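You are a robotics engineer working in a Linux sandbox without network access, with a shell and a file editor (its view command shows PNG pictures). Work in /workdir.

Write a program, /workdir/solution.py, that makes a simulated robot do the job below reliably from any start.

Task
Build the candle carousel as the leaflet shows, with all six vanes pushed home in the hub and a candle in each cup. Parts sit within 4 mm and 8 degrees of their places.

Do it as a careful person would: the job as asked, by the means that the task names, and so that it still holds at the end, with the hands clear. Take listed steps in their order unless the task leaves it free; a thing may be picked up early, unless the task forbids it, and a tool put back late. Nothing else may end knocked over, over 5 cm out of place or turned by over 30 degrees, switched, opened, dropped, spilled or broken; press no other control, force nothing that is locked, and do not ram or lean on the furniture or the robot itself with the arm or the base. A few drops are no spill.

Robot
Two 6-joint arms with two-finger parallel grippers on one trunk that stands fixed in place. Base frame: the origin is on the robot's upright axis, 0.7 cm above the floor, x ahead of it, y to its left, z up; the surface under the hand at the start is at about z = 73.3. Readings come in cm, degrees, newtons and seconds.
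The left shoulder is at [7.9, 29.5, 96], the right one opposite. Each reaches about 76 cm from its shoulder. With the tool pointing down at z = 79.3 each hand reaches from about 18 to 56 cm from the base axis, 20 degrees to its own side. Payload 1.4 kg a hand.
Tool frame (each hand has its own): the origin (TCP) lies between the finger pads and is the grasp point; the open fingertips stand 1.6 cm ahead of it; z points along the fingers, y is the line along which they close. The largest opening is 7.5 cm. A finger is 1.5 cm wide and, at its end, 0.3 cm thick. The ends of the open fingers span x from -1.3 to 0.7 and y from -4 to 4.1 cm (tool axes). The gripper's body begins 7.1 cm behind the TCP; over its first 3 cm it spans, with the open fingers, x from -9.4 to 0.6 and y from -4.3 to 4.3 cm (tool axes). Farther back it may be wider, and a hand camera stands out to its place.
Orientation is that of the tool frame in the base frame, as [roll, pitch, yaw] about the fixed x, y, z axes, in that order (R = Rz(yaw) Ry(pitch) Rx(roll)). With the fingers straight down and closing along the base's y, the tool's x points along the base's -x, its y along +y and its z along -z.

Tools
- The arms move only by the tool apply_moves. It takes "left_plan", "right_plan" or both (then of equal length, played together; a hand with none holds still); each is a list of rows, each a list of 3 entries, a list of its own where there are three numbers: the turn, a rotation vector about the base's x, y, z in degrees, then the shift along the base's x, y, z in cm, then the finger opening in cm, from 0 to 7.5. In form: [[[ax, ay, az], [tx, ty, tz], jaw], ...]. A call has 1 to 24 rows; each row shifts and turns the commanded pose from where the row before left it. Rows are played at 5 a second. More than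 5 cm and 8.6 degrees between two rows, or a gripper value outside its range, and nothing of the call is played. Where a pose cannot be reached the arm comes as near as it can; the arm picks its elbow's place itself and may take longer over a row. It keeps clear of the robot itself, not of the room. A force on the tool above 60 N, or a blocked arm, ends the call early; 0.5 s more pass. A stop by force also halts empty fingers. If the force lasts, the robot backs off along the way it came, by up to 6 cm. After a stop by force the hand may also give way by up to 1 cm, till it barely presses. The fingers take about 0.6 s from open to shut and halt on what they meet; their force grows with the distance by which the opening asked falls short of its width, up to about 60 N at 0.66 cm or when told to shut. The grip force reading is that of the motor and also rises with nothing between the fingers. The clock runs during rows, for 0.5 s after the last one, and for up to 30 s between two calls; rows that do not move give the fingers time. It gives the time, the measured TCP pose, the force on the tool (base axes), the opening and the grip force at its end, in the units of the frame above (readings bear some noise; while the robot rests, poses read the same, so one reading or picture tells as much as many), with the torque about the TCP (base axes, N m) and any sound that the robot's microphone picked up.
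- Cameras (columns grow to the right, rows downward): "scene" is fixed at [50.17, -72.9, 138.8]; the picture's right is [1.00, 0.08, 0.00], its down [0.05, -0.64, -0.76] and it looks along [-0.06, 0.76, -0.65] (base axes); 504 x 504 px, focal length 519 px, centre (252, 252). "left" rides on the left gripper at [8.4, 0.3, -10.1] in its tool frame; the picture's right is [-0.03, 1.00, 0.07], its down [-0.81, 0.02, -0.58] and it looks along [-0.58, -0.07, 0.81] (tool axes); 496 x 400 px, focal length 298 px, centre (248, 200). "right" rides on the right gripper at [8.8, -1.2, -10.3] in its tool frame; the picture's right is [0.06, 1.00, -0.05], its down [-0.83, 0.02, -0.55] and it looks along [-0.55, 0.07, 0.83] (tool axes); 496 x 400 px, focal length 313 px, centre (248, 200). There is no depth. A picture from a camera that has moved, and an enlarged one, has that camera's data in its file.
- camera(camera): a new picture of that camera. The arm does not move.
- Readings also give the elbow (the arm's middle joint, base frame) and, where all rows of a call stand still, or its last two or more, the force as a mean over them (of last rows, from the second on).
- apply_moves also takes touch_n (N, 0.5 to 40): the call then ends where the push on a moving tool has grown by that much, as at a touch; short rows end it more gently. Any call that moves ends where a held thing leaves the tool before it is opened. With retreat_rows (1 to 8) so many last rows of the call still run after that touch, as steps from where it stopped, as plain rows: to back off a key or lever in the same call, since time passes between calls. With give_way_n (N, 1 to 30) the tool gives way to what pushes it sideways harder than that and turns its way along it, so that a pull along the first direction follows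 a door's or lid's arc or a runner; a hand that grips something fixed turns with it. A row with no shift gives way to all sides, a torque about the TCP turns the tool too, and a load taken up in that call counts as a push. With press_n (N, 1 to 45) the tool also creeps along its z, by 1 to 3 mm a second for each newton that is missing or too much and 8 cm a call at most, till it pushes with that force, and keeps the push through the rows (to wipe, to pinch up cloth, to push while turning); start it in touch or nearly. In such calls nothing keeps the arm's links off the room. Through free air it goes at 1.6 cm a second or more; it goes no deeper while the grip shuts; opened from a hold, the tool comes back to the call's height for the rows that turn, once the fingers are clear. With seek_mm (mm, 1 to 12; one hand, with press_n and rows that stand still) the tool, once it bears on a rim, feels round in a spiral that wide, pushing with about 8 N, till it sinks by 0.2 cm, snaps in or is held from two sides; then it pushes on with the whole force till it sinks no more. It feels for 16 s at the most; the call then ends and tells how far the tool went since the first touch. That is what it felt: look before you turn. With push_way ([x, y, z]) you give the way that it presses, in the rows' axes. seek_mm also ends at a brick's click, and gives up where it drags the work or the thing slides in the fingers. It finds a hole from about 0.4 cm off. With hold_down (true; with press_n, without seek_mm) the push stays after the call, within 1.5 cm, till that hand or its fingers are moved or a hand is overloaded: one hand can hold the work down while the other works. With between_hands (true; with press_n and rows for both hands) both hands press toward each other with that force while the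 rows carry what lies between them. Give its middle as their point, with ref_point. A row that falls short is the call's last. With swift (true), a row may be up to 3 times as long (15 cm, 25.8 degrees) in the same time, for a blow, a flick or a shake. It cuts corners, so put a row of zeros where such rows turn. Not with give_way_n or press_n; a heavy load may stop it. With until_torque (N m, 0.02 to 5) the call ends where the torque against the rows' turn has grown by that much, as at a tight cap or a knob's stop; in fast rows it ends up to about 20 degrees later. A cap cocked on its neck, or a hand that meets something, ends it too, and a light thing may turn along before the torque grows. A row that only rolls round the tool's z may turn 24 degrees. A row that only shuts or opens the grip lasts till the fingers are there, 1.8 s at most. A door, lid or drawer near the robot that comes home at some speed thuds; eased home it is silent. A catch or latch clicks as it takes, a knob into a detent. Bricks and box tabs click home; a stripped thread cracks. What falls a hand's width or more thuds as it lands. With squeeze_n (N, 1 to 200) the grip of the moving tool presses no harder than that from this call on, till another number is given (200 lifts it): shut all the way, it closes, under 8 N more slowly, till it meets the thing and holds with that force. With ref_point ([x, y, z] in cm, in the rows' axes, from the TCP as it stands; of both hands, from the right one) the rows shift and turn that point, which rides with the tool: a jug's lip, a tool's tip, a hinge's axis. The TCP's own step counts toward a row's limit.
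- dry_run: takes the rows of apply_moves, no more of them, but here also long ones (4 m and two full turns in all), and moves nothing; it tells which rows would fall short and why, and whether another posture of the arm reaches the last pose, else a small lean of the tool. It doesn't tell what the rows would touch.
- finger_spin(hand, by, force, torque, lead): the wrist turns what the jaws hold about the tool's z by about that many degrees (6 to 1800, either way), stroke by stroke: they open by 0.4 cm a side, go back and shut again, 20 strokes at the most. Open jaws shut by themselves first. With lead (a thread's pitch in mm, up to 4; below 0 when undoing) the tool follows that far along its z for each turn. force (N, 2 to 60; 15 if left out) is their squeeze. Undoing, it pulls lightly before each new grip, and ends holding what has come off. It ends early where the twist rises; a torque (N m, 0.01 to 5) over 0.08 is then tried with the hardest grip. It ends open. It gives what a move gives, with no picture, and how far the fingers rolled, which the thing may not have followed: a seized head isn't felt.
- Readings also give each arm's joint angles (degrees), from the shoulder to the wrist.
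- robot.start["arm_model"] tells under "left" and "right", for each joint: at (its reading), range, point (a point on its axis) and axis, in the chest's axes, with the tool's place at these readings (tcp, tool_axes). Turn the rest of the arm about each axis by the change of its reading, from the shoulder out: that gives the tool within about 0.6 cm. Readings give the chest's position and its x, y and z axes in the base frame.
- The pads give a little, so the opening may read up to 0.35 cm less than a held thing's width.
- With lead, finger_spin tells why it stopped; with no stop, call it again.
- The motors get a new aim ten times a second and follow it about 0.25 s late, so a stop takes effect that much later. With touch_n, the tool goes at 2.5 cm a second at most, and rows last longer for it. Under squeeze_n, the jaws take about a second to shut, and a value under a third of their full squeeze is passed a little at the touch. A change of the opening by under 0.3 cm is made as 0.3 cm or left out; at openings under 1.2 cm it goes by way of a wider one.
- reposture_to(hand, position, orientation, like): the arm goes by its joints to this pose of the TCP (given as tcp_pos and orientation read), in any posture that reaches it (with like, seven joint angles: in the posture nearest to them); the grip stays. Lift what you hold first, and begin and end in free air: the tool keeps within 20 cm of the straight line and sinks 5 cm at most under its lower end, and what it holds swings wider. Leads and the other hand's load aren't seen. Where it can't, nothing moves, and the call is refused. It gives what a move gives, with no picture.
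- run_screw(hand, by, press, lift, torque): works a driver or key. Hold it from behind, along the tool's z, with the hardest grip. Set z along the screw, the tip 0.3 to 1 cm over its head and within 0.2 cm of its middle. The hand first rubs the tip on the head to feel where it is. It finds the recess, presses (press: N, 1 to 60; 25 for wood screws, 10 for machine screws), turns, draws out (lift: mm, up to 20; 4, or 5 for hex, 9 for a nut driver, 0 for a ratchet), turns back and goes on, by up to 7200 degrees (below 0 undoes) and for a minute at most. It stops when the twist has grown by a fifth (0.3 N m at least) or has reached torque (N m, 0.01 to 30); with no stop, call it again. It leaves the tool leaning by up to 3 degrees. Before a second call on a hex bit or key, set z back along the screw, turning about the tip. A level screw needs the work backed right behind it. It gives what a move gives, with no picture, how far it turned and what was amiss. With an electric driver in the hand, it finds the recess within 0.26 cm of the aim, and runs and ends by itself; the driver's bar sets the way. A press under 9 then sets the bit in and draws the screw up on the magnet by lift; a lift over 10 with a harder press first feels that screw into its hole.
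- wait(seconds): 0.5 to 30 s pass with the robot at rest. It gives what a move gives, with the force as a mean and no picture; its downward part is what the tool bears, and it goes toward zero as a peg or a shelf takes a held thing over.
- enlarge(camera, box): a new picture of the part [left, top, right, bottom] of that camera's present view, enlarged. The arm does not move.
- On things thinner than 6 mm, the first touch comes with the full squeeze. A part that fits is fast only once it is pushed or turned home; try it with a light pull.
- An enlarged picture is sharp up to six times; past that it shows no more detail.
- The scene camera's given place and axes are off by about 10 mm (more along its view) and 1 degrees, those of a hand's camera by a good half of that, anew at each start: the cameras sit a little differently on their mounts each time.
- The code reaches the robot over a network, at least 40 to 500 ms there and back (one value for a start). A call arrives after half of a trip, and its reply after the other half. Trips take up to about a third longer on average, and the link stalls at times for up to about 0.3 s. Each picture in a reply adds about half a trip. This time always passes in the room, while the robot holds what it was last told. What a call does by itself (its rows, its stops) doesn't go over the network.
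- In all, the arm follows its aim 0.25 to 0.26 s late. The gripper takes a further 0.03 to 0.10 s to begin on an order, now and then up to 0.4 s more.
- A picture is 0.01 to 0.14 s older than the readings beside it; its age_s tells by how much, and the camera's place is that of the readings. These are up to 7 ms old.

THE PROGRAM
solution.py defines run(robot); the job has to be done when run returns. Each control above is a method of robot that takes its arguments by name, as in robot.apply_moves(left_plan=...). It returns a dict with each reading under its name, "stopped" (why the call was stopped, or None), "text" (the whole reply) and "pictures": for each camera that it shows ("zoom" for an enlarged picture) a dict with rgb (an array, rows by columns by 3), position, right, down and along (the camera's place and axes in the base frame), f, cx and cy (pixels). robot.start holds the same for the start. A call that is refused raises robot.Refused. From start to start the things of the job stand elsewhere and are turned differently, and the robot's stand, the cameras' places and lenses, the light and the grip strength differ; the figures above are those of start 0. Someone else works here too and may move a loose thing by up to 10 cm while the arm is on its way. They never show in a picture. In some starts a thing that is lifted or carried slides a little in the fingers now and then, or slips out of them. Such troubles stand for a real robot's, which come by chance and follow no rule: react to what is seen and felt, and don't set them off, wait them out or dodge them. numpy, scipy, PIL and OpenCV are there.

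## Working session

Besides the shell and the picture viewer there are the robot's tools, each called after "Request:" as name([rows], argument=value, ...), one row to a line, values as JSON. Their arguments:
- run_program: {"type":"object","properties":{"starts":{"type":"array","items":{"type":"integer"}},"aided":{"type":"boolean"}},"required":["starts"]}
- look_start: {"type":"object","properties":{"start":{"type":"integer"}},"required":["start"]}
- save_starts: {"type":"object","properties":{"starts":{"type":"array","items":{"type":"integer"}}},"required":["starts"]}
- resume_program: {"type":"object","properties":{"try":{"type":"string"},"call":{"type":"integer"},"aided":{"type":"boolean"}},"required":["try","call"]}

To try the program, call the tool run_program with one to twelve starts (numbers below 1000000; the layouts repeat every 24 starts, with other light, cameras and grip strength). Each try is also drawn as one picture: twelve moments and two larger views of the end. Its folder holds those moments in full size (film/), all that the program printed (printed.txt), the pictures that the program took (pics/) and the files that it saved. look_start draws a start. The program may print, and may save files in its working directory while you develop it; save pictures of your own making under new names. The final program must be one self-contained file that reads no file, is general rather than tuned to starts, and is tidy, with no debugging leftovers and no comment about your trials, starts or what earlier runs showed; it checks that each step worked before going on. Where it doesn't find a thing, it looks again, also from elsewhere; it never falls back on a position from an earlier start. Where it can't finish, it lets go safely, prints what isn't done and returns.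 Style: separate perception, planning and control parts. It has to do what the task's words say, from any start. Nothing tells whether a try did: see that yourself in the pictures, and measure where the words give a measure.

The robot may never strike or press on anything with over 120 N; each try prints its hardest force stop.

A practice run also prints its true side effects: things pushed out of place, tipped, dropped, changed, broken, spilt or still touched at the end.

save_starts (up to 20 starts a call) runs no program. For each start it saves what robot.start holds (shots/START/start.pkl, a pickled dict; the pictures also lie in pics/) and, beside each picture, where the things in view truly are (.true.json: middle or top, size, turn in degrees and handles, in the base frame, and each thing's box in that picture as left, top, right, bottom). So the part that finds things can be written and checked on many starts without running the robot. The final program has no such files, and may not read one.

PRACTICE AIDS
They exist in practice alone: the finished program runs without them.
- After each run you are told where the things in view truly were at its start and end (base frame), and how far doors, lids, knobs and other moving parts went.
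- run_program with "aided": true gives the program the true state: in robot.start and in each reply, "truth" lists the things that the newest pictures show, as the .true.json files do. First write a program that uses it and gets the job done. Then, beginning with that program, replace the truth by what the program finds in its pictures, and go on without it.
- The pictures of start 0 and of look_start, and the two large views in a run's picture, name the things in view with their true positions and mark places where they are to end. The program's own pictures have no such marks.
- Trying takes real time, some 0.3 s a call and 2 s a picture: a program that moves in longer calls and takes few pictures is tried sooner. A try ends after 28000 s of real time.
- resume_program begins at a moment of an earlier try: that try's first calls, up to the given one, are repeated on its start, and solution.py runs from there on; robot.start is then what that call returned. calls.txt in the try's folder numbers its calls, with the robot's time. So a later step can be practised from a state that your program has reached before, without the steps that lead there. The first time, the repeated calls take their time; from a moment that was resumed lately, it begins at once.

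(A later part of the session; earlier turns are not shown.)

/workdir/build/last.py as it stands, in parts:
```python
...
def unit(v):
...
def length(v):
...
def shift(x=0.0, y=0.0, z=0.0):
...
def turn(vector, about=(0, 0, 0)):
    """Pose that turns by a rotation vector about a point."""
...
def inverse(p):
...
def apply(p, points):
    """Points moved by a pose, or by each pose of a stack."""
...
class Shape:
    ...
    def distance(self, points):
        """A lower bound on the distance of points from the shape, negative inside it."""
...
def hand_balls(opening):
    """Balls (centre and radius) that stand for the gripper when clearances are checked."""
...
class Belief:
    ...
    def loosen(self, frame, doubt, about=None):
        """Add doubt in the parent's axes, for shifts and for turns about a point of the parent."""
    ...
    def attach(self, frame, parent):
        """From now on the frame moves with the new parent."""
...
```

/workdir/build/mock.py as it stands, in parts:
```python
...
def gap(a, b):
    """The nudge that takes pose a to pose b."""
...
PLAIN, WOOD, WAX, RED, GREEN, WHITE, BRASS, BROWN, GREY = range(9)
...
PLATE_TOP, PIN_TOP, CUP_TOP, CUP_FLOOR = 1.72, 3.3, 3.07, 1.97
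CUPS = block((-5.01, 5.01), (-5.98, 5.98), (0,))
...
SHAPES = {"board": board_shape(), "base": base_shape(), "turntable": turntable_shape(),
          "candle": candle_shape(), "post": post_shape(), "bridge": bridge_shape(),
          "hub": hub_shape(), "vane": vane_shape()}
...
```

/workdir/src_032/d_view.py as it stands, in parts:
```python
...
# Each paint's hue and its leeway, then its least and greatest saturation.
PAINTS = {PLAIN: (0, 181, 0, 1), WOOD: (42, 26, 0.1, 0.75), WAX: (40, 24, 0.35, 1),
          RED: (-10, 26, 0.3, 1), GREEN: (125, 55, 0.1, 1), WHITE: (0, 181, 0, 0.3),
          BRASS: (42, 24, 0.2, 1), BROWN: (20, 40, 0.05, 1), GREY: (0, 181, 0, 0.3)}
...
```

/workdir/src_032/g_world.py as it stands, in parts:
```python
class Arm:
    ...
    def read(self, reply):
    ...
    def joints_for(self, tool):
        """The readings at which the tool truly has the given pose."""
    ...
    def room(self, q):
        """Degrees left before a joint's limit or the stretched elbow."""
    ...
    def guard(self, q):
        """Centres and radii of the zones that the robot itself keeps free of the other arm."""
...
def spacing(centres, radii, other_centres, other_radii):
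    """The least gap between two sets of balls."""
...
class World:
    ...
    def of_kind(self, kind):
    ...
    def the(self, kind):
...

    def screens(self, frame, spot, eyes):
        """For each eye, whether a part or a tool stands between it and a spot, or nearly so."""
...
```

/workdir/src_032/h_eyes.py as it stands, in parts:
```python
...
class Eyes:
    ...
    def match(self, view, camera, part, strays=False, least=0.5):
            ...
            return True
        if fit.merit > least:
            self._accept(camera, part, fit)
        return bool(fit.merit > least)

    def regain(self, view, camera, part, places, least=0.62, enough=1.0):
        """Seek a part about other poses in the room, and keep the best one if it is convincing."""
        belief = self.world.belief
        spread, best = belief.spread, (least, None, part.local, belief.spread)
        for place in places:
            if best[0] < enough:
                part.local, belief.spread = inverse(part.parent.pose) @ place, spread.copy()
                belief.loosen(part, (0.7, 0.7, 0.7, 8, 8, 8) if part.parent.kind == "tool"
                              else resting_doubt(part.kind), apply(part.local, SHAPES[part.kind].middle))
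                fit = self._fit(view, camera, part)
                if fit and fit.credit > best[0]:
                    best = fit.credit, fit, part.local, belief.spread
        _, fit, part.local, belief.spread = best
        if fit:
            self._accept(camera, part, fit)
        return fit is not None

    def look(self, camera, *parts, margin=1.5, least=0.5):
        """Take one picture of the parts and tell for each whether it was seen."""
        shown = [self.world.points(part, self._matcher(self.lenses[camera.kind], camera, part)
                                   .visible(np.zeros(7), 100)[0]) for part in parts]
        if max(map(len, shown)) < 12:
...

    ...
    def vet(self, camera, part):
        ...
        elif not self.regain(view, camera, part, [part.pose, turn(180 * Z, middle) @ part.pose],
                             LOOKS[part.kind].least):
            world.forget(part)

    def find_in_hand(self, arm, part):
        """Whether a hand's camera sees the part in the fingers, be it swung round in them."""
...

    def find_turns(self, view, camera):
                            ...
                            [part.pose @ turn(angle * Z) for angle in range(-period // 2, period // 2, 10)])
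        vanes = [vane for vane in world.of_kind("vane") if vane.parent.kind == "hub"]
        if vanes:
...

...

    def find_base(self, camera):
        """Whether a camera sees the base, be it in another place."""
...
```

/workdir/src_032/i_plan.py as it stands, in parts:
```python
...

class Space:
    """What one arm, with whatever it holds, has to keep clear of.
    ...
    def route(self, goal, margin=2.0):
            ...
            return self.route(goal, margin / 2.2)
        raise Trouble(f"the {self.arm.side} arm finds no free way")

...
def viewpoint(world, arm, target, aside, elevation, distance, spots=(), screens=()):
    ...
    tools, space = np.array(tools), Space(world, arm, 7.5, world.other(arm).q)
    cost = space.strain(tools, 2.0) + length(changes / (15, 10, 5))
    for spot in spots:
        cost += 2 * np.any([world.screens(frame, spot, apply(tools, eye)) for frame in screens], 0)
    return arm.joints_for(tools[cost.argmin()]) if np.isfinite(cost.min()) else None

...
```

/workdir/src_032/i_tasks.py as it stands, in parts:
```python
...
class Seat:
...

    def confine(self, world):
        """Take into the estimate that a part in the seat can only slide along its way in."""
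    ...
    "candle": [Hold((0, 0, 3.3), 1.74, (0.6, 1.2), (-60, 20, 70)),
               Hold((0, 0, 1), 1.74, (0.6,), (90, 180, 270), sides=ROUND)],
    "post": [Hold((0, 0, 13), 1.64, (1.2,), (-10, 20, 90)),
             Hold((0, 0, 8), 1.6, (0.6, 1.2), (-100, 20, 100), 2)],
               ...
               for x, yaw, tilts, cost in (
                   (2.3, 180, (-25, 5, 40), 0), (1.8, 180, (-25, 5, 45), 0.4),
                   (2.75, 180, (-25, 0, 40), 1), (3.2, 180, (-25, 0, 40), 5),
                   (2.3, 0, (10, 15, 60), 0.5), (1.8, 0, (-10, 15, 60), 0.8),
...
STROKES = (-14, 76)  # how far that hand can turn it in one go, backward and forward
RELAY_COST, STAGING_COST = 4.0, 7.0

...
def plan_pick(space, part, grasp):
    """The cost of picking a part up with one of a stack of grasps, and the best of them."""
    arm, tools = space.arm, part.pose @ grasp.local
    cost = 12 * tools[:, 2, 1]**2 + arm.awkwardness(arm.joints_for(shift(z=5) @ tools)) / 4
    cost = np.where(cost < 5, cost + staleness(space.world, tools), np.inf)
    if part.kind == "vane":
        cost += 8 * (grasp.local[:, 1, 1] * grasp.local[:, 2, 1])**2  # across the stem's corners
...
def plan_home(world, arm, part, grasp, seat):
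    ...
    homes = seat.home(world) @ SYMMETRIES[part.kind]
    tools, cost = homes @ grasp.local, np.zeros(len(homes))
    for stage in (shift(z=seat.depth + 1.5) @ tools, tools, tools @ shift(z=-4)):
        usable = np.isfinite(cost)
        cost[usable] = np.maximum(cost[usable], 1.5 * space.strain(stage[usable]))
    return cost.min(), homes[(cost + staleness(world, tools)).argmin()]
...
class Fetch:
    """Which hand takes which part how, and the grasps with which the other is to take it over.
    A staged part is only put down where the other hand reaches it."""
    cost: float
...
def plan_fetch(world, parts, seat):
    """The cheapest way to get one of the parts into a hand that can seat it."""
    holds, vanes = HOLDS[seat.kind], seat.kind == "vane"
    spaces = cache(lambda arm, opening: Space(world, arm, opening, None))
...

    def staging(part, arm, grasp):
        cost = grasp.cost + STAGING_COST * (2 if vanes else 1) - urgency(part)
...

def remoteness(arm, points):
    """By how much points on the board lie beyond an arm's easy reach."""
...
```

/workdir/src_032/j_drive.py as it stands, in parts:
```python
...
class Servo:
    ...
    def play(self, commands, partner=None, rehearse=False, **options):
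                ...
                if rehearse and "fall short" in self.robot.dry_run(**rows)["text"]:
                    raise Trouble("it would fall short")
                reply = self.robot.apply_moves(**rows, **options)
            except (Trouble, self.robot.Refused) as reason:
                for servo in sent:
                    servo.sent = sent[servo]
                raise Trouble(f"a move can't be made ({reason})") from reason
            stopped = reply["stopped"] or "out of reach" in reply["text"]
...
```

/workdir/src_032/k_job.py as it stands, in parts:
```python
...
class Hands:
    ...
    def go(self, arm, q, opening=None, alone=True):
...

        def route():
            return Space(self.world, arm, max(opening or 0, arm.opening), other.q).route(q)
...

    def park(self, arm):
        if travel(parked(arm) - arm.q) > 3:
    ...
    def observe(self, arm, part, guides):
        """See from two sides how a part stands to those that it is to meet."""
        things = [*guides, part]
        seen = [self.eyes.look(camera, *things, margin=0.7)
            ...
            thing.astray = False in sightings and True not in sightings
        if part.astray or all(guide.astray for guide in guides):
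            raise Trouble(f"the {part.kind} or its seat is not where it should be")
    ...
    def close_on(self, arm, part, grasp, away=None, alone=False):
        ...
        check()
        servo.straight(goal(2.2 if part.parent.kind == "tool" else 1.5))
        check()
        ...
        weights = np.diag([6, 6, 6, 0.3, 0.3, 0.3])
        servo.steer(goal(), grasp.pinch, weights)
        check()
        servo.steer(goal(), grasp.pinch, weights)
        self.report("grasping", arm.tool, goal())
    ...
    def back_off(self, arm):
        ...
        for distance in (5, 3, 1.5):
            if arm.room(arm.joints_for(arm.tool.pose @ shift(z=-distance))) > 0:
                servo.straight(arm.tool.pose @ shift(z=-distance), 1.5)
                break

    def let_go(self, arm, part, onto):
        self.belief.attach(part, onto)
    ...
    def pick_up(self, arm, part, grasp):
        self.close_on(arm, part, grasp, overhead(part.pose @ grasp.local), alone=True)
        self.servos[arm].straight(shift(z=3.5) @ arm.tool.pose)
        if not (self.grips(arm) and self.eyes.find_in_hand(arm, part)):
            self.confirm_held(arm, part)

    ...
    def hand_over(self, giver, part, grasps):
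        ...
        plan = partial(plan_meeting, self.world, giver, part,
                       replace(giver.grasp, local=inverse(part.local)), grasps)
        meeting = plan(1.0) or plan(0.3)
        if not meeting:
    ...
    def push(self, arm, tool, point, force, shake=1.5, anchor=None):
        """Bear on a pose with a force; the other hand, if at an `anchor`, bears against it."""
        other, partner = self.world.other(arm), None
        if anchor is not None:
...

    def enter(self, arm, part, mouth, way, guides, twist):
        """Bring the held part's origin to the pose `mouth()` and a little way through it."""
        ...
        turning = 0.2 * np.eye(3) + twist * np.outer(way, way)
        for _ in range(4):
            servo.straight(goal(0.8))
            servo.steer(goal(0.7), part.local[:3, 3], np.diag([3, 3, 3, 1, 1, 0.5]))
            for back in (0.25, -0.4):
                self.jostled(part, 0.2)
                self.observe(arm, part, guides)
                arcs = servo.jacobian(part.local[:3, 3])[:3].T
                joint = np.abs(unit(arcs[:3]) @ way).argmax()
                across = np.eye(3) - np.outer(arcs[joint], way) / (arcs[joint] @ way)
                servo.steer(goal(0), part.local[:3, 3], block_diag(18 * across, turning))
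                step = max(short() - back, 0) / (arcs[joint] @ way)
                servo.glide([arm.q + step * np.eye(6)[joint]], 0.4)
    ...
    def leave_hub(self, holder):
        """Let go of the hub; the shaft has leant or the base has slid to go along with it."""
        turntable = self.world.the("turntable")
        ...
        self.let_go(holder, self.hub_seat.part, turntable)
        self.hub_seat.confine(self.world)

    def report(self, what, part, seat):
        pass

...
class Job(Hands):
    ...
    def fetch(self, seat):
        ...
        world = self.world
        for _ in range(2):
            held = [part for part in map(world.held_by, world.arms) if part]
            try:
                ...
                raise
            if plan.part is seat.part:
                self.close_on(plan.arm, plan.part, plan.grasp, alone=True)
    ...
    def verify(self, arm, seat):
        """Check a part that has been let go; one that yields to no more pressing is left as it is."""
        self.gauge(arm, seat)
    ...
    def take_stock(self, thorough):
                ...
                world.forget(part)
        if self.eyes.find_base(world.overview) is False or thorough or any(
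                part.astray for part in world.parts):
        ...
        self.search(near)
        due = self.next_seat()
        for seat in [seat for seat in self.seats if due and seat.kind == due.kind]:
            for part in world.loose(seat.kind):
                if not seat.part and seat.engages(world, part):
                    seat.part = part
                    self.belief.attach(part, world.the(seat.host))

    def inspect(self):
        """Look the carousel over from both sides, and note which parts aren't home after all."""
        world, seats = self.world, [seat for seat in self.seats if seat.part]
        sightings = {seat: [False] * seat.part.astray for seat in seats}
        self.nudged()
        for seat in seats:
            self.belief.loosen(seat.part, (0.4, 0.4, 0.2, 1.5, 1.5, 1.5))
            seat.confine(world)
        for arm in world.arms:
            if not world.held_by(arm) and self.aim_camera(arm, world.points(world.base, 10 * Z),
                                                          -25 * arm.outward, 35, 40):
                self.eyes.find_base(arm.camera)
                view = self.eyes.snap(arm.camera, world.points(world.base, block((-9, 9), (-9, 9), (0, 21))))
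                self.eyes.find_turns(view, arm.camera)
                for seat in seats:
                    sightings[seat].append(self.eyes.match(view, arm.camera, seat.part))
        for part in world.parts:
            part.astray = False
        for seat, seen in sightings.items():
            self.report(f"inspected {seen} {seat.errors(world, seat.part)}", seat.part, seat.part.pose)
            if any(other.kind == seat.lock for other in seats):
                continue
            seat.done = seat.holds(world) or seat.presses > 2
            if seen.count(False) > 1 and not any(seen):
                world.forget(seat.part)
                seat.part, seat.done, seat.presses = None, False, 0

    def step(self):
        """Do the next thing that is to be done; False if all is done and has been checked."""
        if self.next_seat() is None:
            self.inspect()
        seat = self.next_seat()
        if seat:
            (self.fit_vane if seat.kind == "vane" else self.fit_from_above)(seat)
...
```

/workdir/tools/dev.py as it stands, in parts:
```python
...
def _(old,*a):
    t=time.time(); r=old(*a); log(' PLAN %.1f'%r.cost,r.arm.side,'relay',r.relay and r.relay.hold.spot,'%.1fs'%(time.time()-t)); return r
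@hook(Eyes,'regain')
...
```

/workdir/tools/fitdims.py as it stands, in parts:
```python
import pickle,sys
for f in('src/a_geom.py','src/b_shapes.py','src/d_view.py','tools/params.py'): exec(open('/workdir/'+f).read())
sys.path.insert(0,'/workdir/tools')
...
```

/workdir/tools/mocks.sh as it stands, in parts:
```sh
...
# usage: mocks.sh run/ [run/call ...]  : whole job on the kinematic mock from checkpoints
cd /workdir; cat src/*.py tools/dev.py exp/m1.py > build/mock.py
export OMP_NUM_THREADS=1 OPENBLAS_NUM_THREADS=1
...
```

View /tmp/m.png

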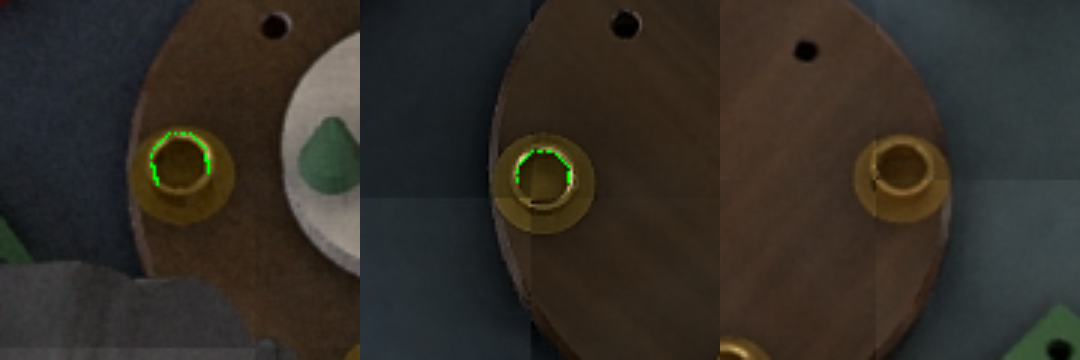

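```bash
cd /workdir && cat > /tmp/e.py <<'E'
exec(open('/workdir/tools/sub.py').read())
# paints
sub('src/d_view.py','''WOOD: (42, 26, 0.1, 0.75), WAX: (40, 24, 0.35, 1),
          RED: (-10, 26, 0.3, 1),''','''WOOD: (40, 26, 0.1, 0.75), WAX: (42, 24, 0.35, 1),
          RED: (3, 24, 0.42, 1),''')
# world
sub('src/g_world.py','''    def screens(self''','''    def sunken(self, part):
        """Whether a part would lie within a cup, as when the cup's rim is taken for a candle."""
        middle = apply(inverse(self.base.pose), self.middle(part)) / self.scale
        return length((middle - CUPS)[:, :2]).min() < 1.5 and middle[2] < CUP_TOP + 0.6

    def screens(self''')
# eyes
cut('src/h_eyes.py','''        if fit.merit > least:
            self._accept(camera, part, fit)
        return bool''','''    def look(self''','''        if fit.merit > least:
            self._accept(camera, part, fit)
            return True
        return False if fit.merit <= 0.5 else None

    def regain(self, view, camera, part, places, least=0.62, doubt=None):
        """Seek a part about other poses in the room, and keep the best one if it is convincing.
        For a held part, which is mostly hidden, the earlier poses are favoured."""
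        belief, held = self.world.belief, part.parent.kind == "tool"
        if doubt is None:
            doubt = (0.7, 0.7, 0.7, 8, 8, 8) if held else resting_doubt(part.kind)
        spread, best = belief.spread, (None, part.local, belief.spread)
        for place in places:
            if least < (0.92 if held else 1):
                part.local, belief.spread = inverse(part.parent.pose) @ place, spread.copy()
                belief.loosen(part, doubt, apply(part.local, SHAPES[part.kind].middle))
                fit = self._fit(view, camera, part)
                if fit and fit.credit > least:
                    least, best = fit.credit + 0.07 * held, (fit, part.local, belief.spread)
        fit, part.local, belief.spread = best
        if fit:
            self._accept(camera, part, fit)
        return fit is not None

''')
sub('src/h_eyes.py','''                             LOOKS[part.kind].least):
            world.forget(part)''','''                             LOOKS[part.kind].least) or world.sunken(part):
            world.forget(part)''')
cut('src/h_eyes.py','''    def find_in_hand''','''        vanes = [vane for vane''','''    def find_in_hand(self, arm, part, camera):
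        """Whether a camera sees the part in an arm's fingers, be it swung round in them."""
        swings = sorted(range(-90, 91, 15), key=abs)
        places = [part.pose @ turn(angle * X) for angle in swings[:9] if part.kind == "vane"]
        places += [arm.tool.pose @ turn(angle * Y, arm.grasp.pinch) @ part.local for angle in swings]
        places += [part.pose @ shift(*step) for step in surroundings(np.zeros(3), 1.8)]
        return self.regain(self.snap(camera), camera, part, places)

    def find_turns(self, view, camera):
        """Find how far the turntable and the hub with its vanes have turned in the carousel."""
        world = self.world
        for kind, period in (("turntable", 120), ("hub", 60)):
            for part in [part for part in world.of_kind(kind) if part.parent in world.parts]:
                places = [part.pose @ turn(angle * Z) for angle in range(-period // 2, period // 2, 10)]
                self.regain(view, camera, part, places, doubt=(0.1, 0.1, 0.1, 0.5, 0.5, 6))
''')
sub('src/h_eyes.py','''    def find_base(self, camera):''','''    def find_board(self):
        """Follow the board, with all that lies on it, if it has slid on the table."""
        world, view = self.world, self.snap(self.world.overview, WORK_AREA)
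        if self.match(view, world.overview, world.board) is False:
            spread = world.belief.spread.copy()
            world.belief.loosen(world.board, (1.5, 1.5, 0, 0, 0, 1.5))
            if not self.match(view, world.overview, world.board, least=0.65):
                world.belief.spread = spread

    def find_base(self, camera):''')
# plan
sub('src/i_plan.py','''class Space:''','''class NoWay(Trouble):
    """A move was not made, as something is in its way."""


class Space:''')
sub('src/i_plan.py','raise Trouble(f"the {self.arm.side} arm finds no free way")','raise NoWay(f"the {self.arm.side} arm finds no free way")')
sub('src/i_plan.py','''    cost = space.strain(tools, 2.0) + length(changes / (15, 10, 5))
''','''    q = arm.joints_for(tools)
    cost = space.strain(tools, 2.0) + length(changes / (15, 10, 5))
    cost += np.maximum(8 - spacing(*arm.guard(q), *space.guard), 0) / 2
''')
sub('src/i_plan.py','return arm.joints_for(tools[cost.argmin()]) if','return q[cost.argmin()] if')
sub('src/j_drive.py','''                    raise Trouble("it would fall short")''','''                    raise NoWay("it would fall short")''')
sub('src/j_drive.py','''except (Trouble, self.robot.Refused)''','''except (NoWay, self.robot.Refused)''')
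sub('src/j_drive.py','''raise Trouble(f"a move can't''','''raise NoWay(f"a move can't''')
# tasks
sub('src/i_tasks.py','''               Hold((0, 0, 1), 1.74''','''               Hold((0, 0, 4.2), 1.74, (0.7,), (-70, 20, 70), 1.5),
               Hold((0, 0, 1), 1.74''')
sub('src/i_tasks.py','Hold((0, 0, 13), 1.64, (1.2,)','Hold((0, 0, 13), 1.64, (0.6, 1.2)')
sub('src/i_tasks.py','''                   (2.3, 180, (-25, 5, 40), 0), (1.8, 180, (-25, 5, 45), 0.4),
                   (2.75, 180, (-25, 0, 40), 1), (3.2, 180, (-25, 0, 40), 5),''','''                   (2.3, 180, (-25, 5, 60), 0), (1.8, 180, (-25, 5, 45), 0.4),
                   (2.75, 180, (-25, 0, 60), 1), (3.2, 180, (-25, 0, 60), 5),''')
sub('src/i_tasks.py','RELAY_COST, STAGING_COST = 4.0, 7.0','RELAY_COST, STAGING_COST, CLEARING_COST = 4.0, 7.0, 30.0')
sub('src/i_tasks.py','''    arm, tools = space.arm, part.pose @ grasp.local
''','''    world, arm, tools = space.world, space.arm, part.pose @ grasp.local
''')
sub('src/i_tasks.py','''staleness(space.world, tools), np.inf)
''','''staleness(world, tools), np.inf)
    between_fingers = apply(inverse(world.board.pose) @ tools, hand_balls(0)[:20, :3])
    cost -= 15 * np.minimum(SHAPES["board"].distance(between_fingers / world.scale).min(1), 0)
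''')
sub('src/i_tasks.py','''1.5 * space.strain(stage[usable]))''','''1.5 * space.strain(stage[usable], least))''')
sub('src/i_tasks.py','''    tools, cost = homes @ grasp.local, np.zeros(len(homes))
''','''    tools, cost = homes @ grasp.local, np.zeros(len(homes))
    least = 0.2 if part.parent is arm.tool else 0.6
''')
cut('src/i_tasks.py','''    def staging(part''','''def remoteness''','''    def moving(part, arm, grasp, cost):
        # A post is put down lying, which takes a grasp from its side.
        cost += grasp.cost + 10 * (part.kind == "post") * abs(grasp.local[0, 2, 2])
        yield cost
        more, grasp = picks(arm, part, grasp)
        yield cost + more
        yield Fetch(cost + more, part, arm, grasp, staged=True)

    def staging(part, arm, grasp):
        cost = STAGING_COST * (2 if vanes else 1) - urgency(part)
        yield cost
        yield from moving(part, arm, grasp,
                          cost + min(taking_over(world.other(arm), relay) for relay in relays))

    starts = [(part, arm, replace(arm.grasp, local=inverse(part.local)))
              for part in parts for arm in world.arms if part.parent is arm.tool]
    starts = starts or [start for part in parts for start in pickings(world, part)]
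    relays = [grasp for hold in HOLDS[seat.kind] if hold.sides is None and not seat.part
              for grasp in hold.grasps(seat.kind, world.scale) if grasp.cost < 3]
    options = [option(part, arm, grasp, relay) for part, arm, grasp in starts
               for relay in relays + [None] * (grasp.hold.sides is None)]
    options += [staging(part, arm, grasp) for part, arm, grasp in starts
                if part.parent is world.board
                and (vanes or remoteness(world.other(arm), world.middle(part)) > 3)]
    for part, other in itertools.product(parts, world.loose()):
        apart = length((world.middle(part) - world.middle(other))[:2])
        if part.parent is world.board and other not in parts and apart < 10:
            options += [moving(*start, CLEARING_COST + apart) for start in pickings(world, other)]
    return cheapest(options)


def pickings(world, part):
    """All ways for either arm to take hold of a part that lies about."""
    return [(part, arm, grasp) for hold in HOLDS[part.kind]
            for grasp in hold.grasps(part.kind, world.scale, (2.2, 1.3, 0.7)) for arm in world.arms]


''')
sub('src/i_tasks.py','''    """The cheapest way to get one of the parts into a hand that can seat it."""
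    holds, vanes = HOLDS[seat.kind], seat.kind == "vane"''','''    """The cheapest way to get one of the parts into a hand that can seat it, or None."""
    vanes = seat.kind == "vane"''')
sub('src/i_tasks.py','''    A staged part is only put down where the other hand reaches it."""''','''    A staged part is only put down: where the other hand reaches it, or out of the way."""''')
# job
cut('src/k_job.py','''        def route():''','''    def park(''','''        def move():
            postures = Space(self.world, arm, max(opening or 0, arm.opening), other.q).route(q)
            servo.jaw = opening or servo.jaw
            servo.glide(postures)

        if alone:
            self.make_way(arm, q)
        try:
            move()
        except NoWay:
            if not alone:
                raise
            self.park(other)
            move()

''')
cut('src/k_job.py','''        things = [*guides, part]''','''        if part.astray or all''','''        things, beside = [*guides, part], self.world.other(arm).camera
        seen = [self.eyes.look(camera, *things, margin=0.7) for camera in (arm.camera, beside)]
        if seen[1][-1] is False and part.parent is arm.tool:
            seen[1][-1] = self.eyes.find_in_hand(arm, part, beside)
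        if not (seen[0][-1] and seen[1][-1]):
            seen.append(self.eyes.look(self.world.overview, *things, margin=0.7, least=0.68))
        for thing, votes in zip(things, zip(*seen)):
            thing.astray = False in votes[:2] and votes.count(False) > votes.count(True)
''')
cut('src/k_job.py','''        servo.straight(goal(2.2 if''','''        check()
        servo.steer(goal(), grasp.pinch, weights)
        self.report''','''        before, weights = 2.2 if part.parent.kind == "tool" else 1.5, np.diag([6, 6, 6, 0.3, 0.3, 0.3])
        servo.straight(goal(before))
        check()
        servo.steer(goal(before), grasp.pinch, weights / max(grasp.play, 1.5)
                    @ block_diag(np.eye(3) - 0.7 * np.outer(away, away), np.eye(3)), 5)
        servo.straight(goal())
        servo.steer(goal(), grasp.pinch, weights)
''')
sub('src/k_job.py','''            if arm.room(arm.joints_for(arm.tool.pose @ shift(z=-distance))) > 0:
                servo.straight(arm.tool.pose @ shift(z=-distance), 1.5)
                break
''','''            if arm.room(arm.joints_for(arm.tool.pose @ shift(z=-distance))) > 0:
                with suppress(NoWay):
                    servo.straight(arm.tool.pose @ shift(z=-distance), 1.5)
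                    break
''')
sub('src/k_job.py','''        self.servos[arm].straight(shift(z=3.5) @ arm.tool.pose)
        if not (self.grips(arm) and self.eyes.find_in_hand(arm, part)):''','''        lifted = shift(z=3.5) @ arm.tool.pose
        self.servos[arm].straight(lifted)
        if gap(arm.tool.pose, lifted)[2] > 2.5:
            self.let_go(arm, part, self.world.board)
            raise Trouble(f"the {part.kind} does not come free")
        if not (self.grips(arm) and self.eyes.find_in_hand(arm, part, arm.camera)):''')
sub('src/k_job.py','''                       replace(giver.grasp, local=inverse(part.local)), grasps)
        meeting = plan(1.0) or plan(0.3)''','''                       replace(giver.grasp, local=inverse(part.local)))
        meeting = plan(replace(grasps, play=3.5), 1.0) or plan(grasps, 1.0) or plan(grasps, 0.3)''')
cut('src/k_job.py','''        other, partner = self.world.other(arm), None''','''    def enter(''','''        servo, other = self.servos[arm], self.servos[self.world.other(arm)]
        way, partner = unit(force + 1e-6), None
        amount = min(length(force), servo.strength(point, way))
        if anchor is not None:
            contact = apply(inverse(other.arm.tool.pose) @ arm.tool.pose, point)
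            amount = min(amount, other.strength(contact, way))
            partner = other, other.pushing(anchor, contact, -amount * (way + 0.1 * Z), shake / 2)
        servo.play(servo.pushing(tool, point, amount * way, shake), partner, rehearse=amount > 0)

''')
sub('src/k_job.py','''        self.hub_seat.confine(self.world)

    def report''','''        self.hub_seat.confine(self.world)
        self.nudged(1.5, [turntable])

    def report''')
sub('src/k_job.py','''        """Let go of the hub; the shaft has leant or the base has slid to go along with it."""''','''        """Let go of the hub. The shaft has leant to go along with it, and may now sway back."""''')
cut('src/k_job.py','''        for _ in range(2):
            held =''','''            if plan.part is seat.part:''','''        for _ in range(4):
            held = [part for part in map(world.held_by, world.arms) if part]
            parts = held or ([seat.part] if seat.part else world.loose())
            parts = [part for part in parts if part.kind == seat.kind]
            plan = plan_fetch(world, parts, seat)
            if not plan:
                self.empty_hands()
                for part in parts:
                    part.astray = True
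                raise Trouble(f"there is no way to grasp a {seat.kind}")
''')
sub('src/k_job.py','self.eyes.find_in_hand(arm, part)\n','self.eyes.find_in_hand(arm, part, arm.camera)\n')
sub('src/k_job.py','''        if self.eyes.find_base(world.overview) is False or thorough''','''        self.eyes.find_board()
        if self.eyes.find_base(world.overview) is False or thorough''')
cut('src/k_job.py','''        due = self.next_seat()
        for seat in [seat for seat in self.seats if due''','''    def step(self)''','''        due = self.next_seat()
        for seat in [seat for seat in self.seats if due and seat.kind == due.kind]:
            if seat.part and not seat.done and not seat.engages(world, seat.part):
                self.belief.attach(seat.part, world.board)
                seat.vacate()
            for part in world.loose(seat.kind):
                if not seat.part and seat.engages(world, part):
                    seat.part = part
                    self.belief.attach(part, world.the(seat.host))

    def question(self, seat):
        """Allow for a part having moved in its seat."""
        self.belief.loosen(seat.part, (0.4, 0.4, 0.2, 1.5, 1.5, 1.5))
        seat.confine(self.world)

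    def inspect(self):
        """Look the carousel over from both sides, and note which parts aren't home after all."""
        world, seats = self.world, [seat for seat in self.seats if seat.part]
        sightings = {seat: [False] * seat.part.astray for seat in seats}
        self.nudged()
        for seat in seats:
            self.question(seat)
        for arm in world.arms:
            if not world.held_by(arm) and self.aim_camera(arm, world.points(world.base, 10 * Z),
                                                          -25 * arm.outward, 35, 40):
                self.eyes.find_base(arm.camera)
                corners = [world.points(part, SHAPES[part.kind].corners)
                           for part in (world.base, *(seat.part for seat in seats))]
                view = self.eyes.snap(arm.camera, surroundings(np.vstack(corners), 1.5))
                self.eyes.find_turns(view, arm.camera)
                for seat in seats:
                    sightings[seat].append(self.eyes.match(view, arm.camera, seat.part))
        for part in world.parts:
            part.astray = False
        for seat, seen in sightings.items():
            self.report(f"inspected {seen} {seat.errors(world, seat.part)}", seat.part, seat.part.pose)
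            if any(other.kind == seat.lock for other in seats):
                continue
            if not seat.holds(world) or False in seen:
                self.question(seat)
                seen += [self.eyes.look(camera, world.the(seat.host), seat.part)[1]
                         for camera in (*(arm.camera for arm in world.arms), world.overview)]
                self.report(f"reinspected {seen} {seat.errors(world, seat.part)}", seat.part, seat.part.pose)
            seat.done = seat.holds(world) or seat.presses > 2
            if seen.count(False) > 1 + seen.count(True):
                world.forget(seat.part)
                seat.vacate()

''')
sub('src/i_tasks.py','''    def confine(self, world):''','''    def vacate(self):
        self.part, self.presses, self.done = None, 0, False

    def confine(self, world):''')
sub('tools/dev.py','''r=old(*a); log(' PLAN %.1f'%r.cost,r.arm.side,'relay',r.relay and r.relay.hold.spot,'%.1fs'%(time.time()-t)); return r''','''r=old(*a); log(' PLAN %.1f'%r.cost,r.arm.side,'relay',r.relay and r.relay.hold.spot,('S'+r.part.kind[0])*r.staged+'%.1fs'%(time.time()-t)) if r else log(' PLAN none'); return r''')
E
python /tmp/e.py && grep -n "presses" src/*.py && timeout 570 tools/mocks.sh 032_start20/ 032_start7/ 027_start1/ 030_start15/; tools/plans.sh 032_start20/ 032_start7/ 027_start1/ 030_start15/
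```

```text
src/i_tasks.py:23:    presses: int = 0
src/i_tasks.py:51:        self.part, self.presses, self.done = None, 0, False
src/k_job.py:483:        seat.presses += 1
src/k_job.py:484:        seat.done = seat.holds(self.world) or seat.presses > 2
src/k_job.py:606:            seat.done = seat.holds(world) or seat.presses > 2
032_start20/ 1 built 1 rows 5602 pics 351 
032_start7/ 1 built 1 rows 5362 pics 343 
027_start1/ 1 built 1 rows 5197 pics 343 
030_start15/ 1 built 1 rows 5085 pics 335 
032_start20/: 0 l0s;1 r1s;0 l0s;0 l0s;37 lSp3s;1 l0s;0 l0s;1 r0s;9 lR3s;1 l0s;-8 lB3s;-2 rB2s;14 rB5s;15 rB6s;16 rB4s;30 rB3s;
032_start7/: 0 l0s;0 l1s;0 l1s;0 l0s;1 l0s;0 l0s;0 l0s;5 l2s;1 l0s;3 rSv4s;10 rB1s;10 rB1s;12 rB2s;13 rB3s;23 rB7s;36 rSv3s;11 rB1s;
027_start1/: 0 l0s;2 r3s;1 l1s;0 l0s;6 l1s;0 l0s;0 l0s;8 lR3s;2 l0s;-16 rB2s;11 rB2s;11 rB2s;12 rB2s;14 rB3s;15 rB2s;
030_start15/: 0 l0s;1 l0s;0 l0s;1 l0s;13 l3s;0 l0s;0 l0s;3 l1s;1 l0s;9 rB1s;9 rB1s;11 rB2s;13 rB4s;14 rB4s;14 rB2s;
```

```bash
cd /workdir && cat > /tmp/e.py <<'E'
exec(open('/workdir/tools/sub.py').read())
sub('src/i_tasks.py','''    def vacate(self):''','''    def judge(self, world):
        """Note whether the part is home; one that yields to no more pressing is left as it is."""
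        self.done = self.holds(world) or (self.presses > 2 and self.engages(world, self.part))

    def vacate(self):''')
sub('src/k_job.py','seat.done = seat.holds(self.world) or seat.presses > 2','seat.judge(self.world)')
sub('src/k_job.py','seat.done = seat.holds(world) or seat.presses > 2','seat.judge(world)')
sub('src/k_job.py','"""Check a part that has been let go; one that yields to no more pressing is left as it is."""','"""Check a part that has been let go."""')
E
python /tmp/e.py && tools/mk.sh 9000 exp/whole.py && timeout 200 python tools/pre.py 2>&1 | tail -5; (nohup tools/mocks.sh 027_start{2,3,5,6,8,9,10}/ 030_start{13,14,16}/ 032_start{0,11,12,17,19,21,22}/ > /tmp/mocks.out 2>&1 &); sleep 240; cat /tmp/mocks.out
```

```text
missing [] [True, True, True] True
mount diff [ 0.01  0.   -0.02 -0.    0.    0.  ]
```

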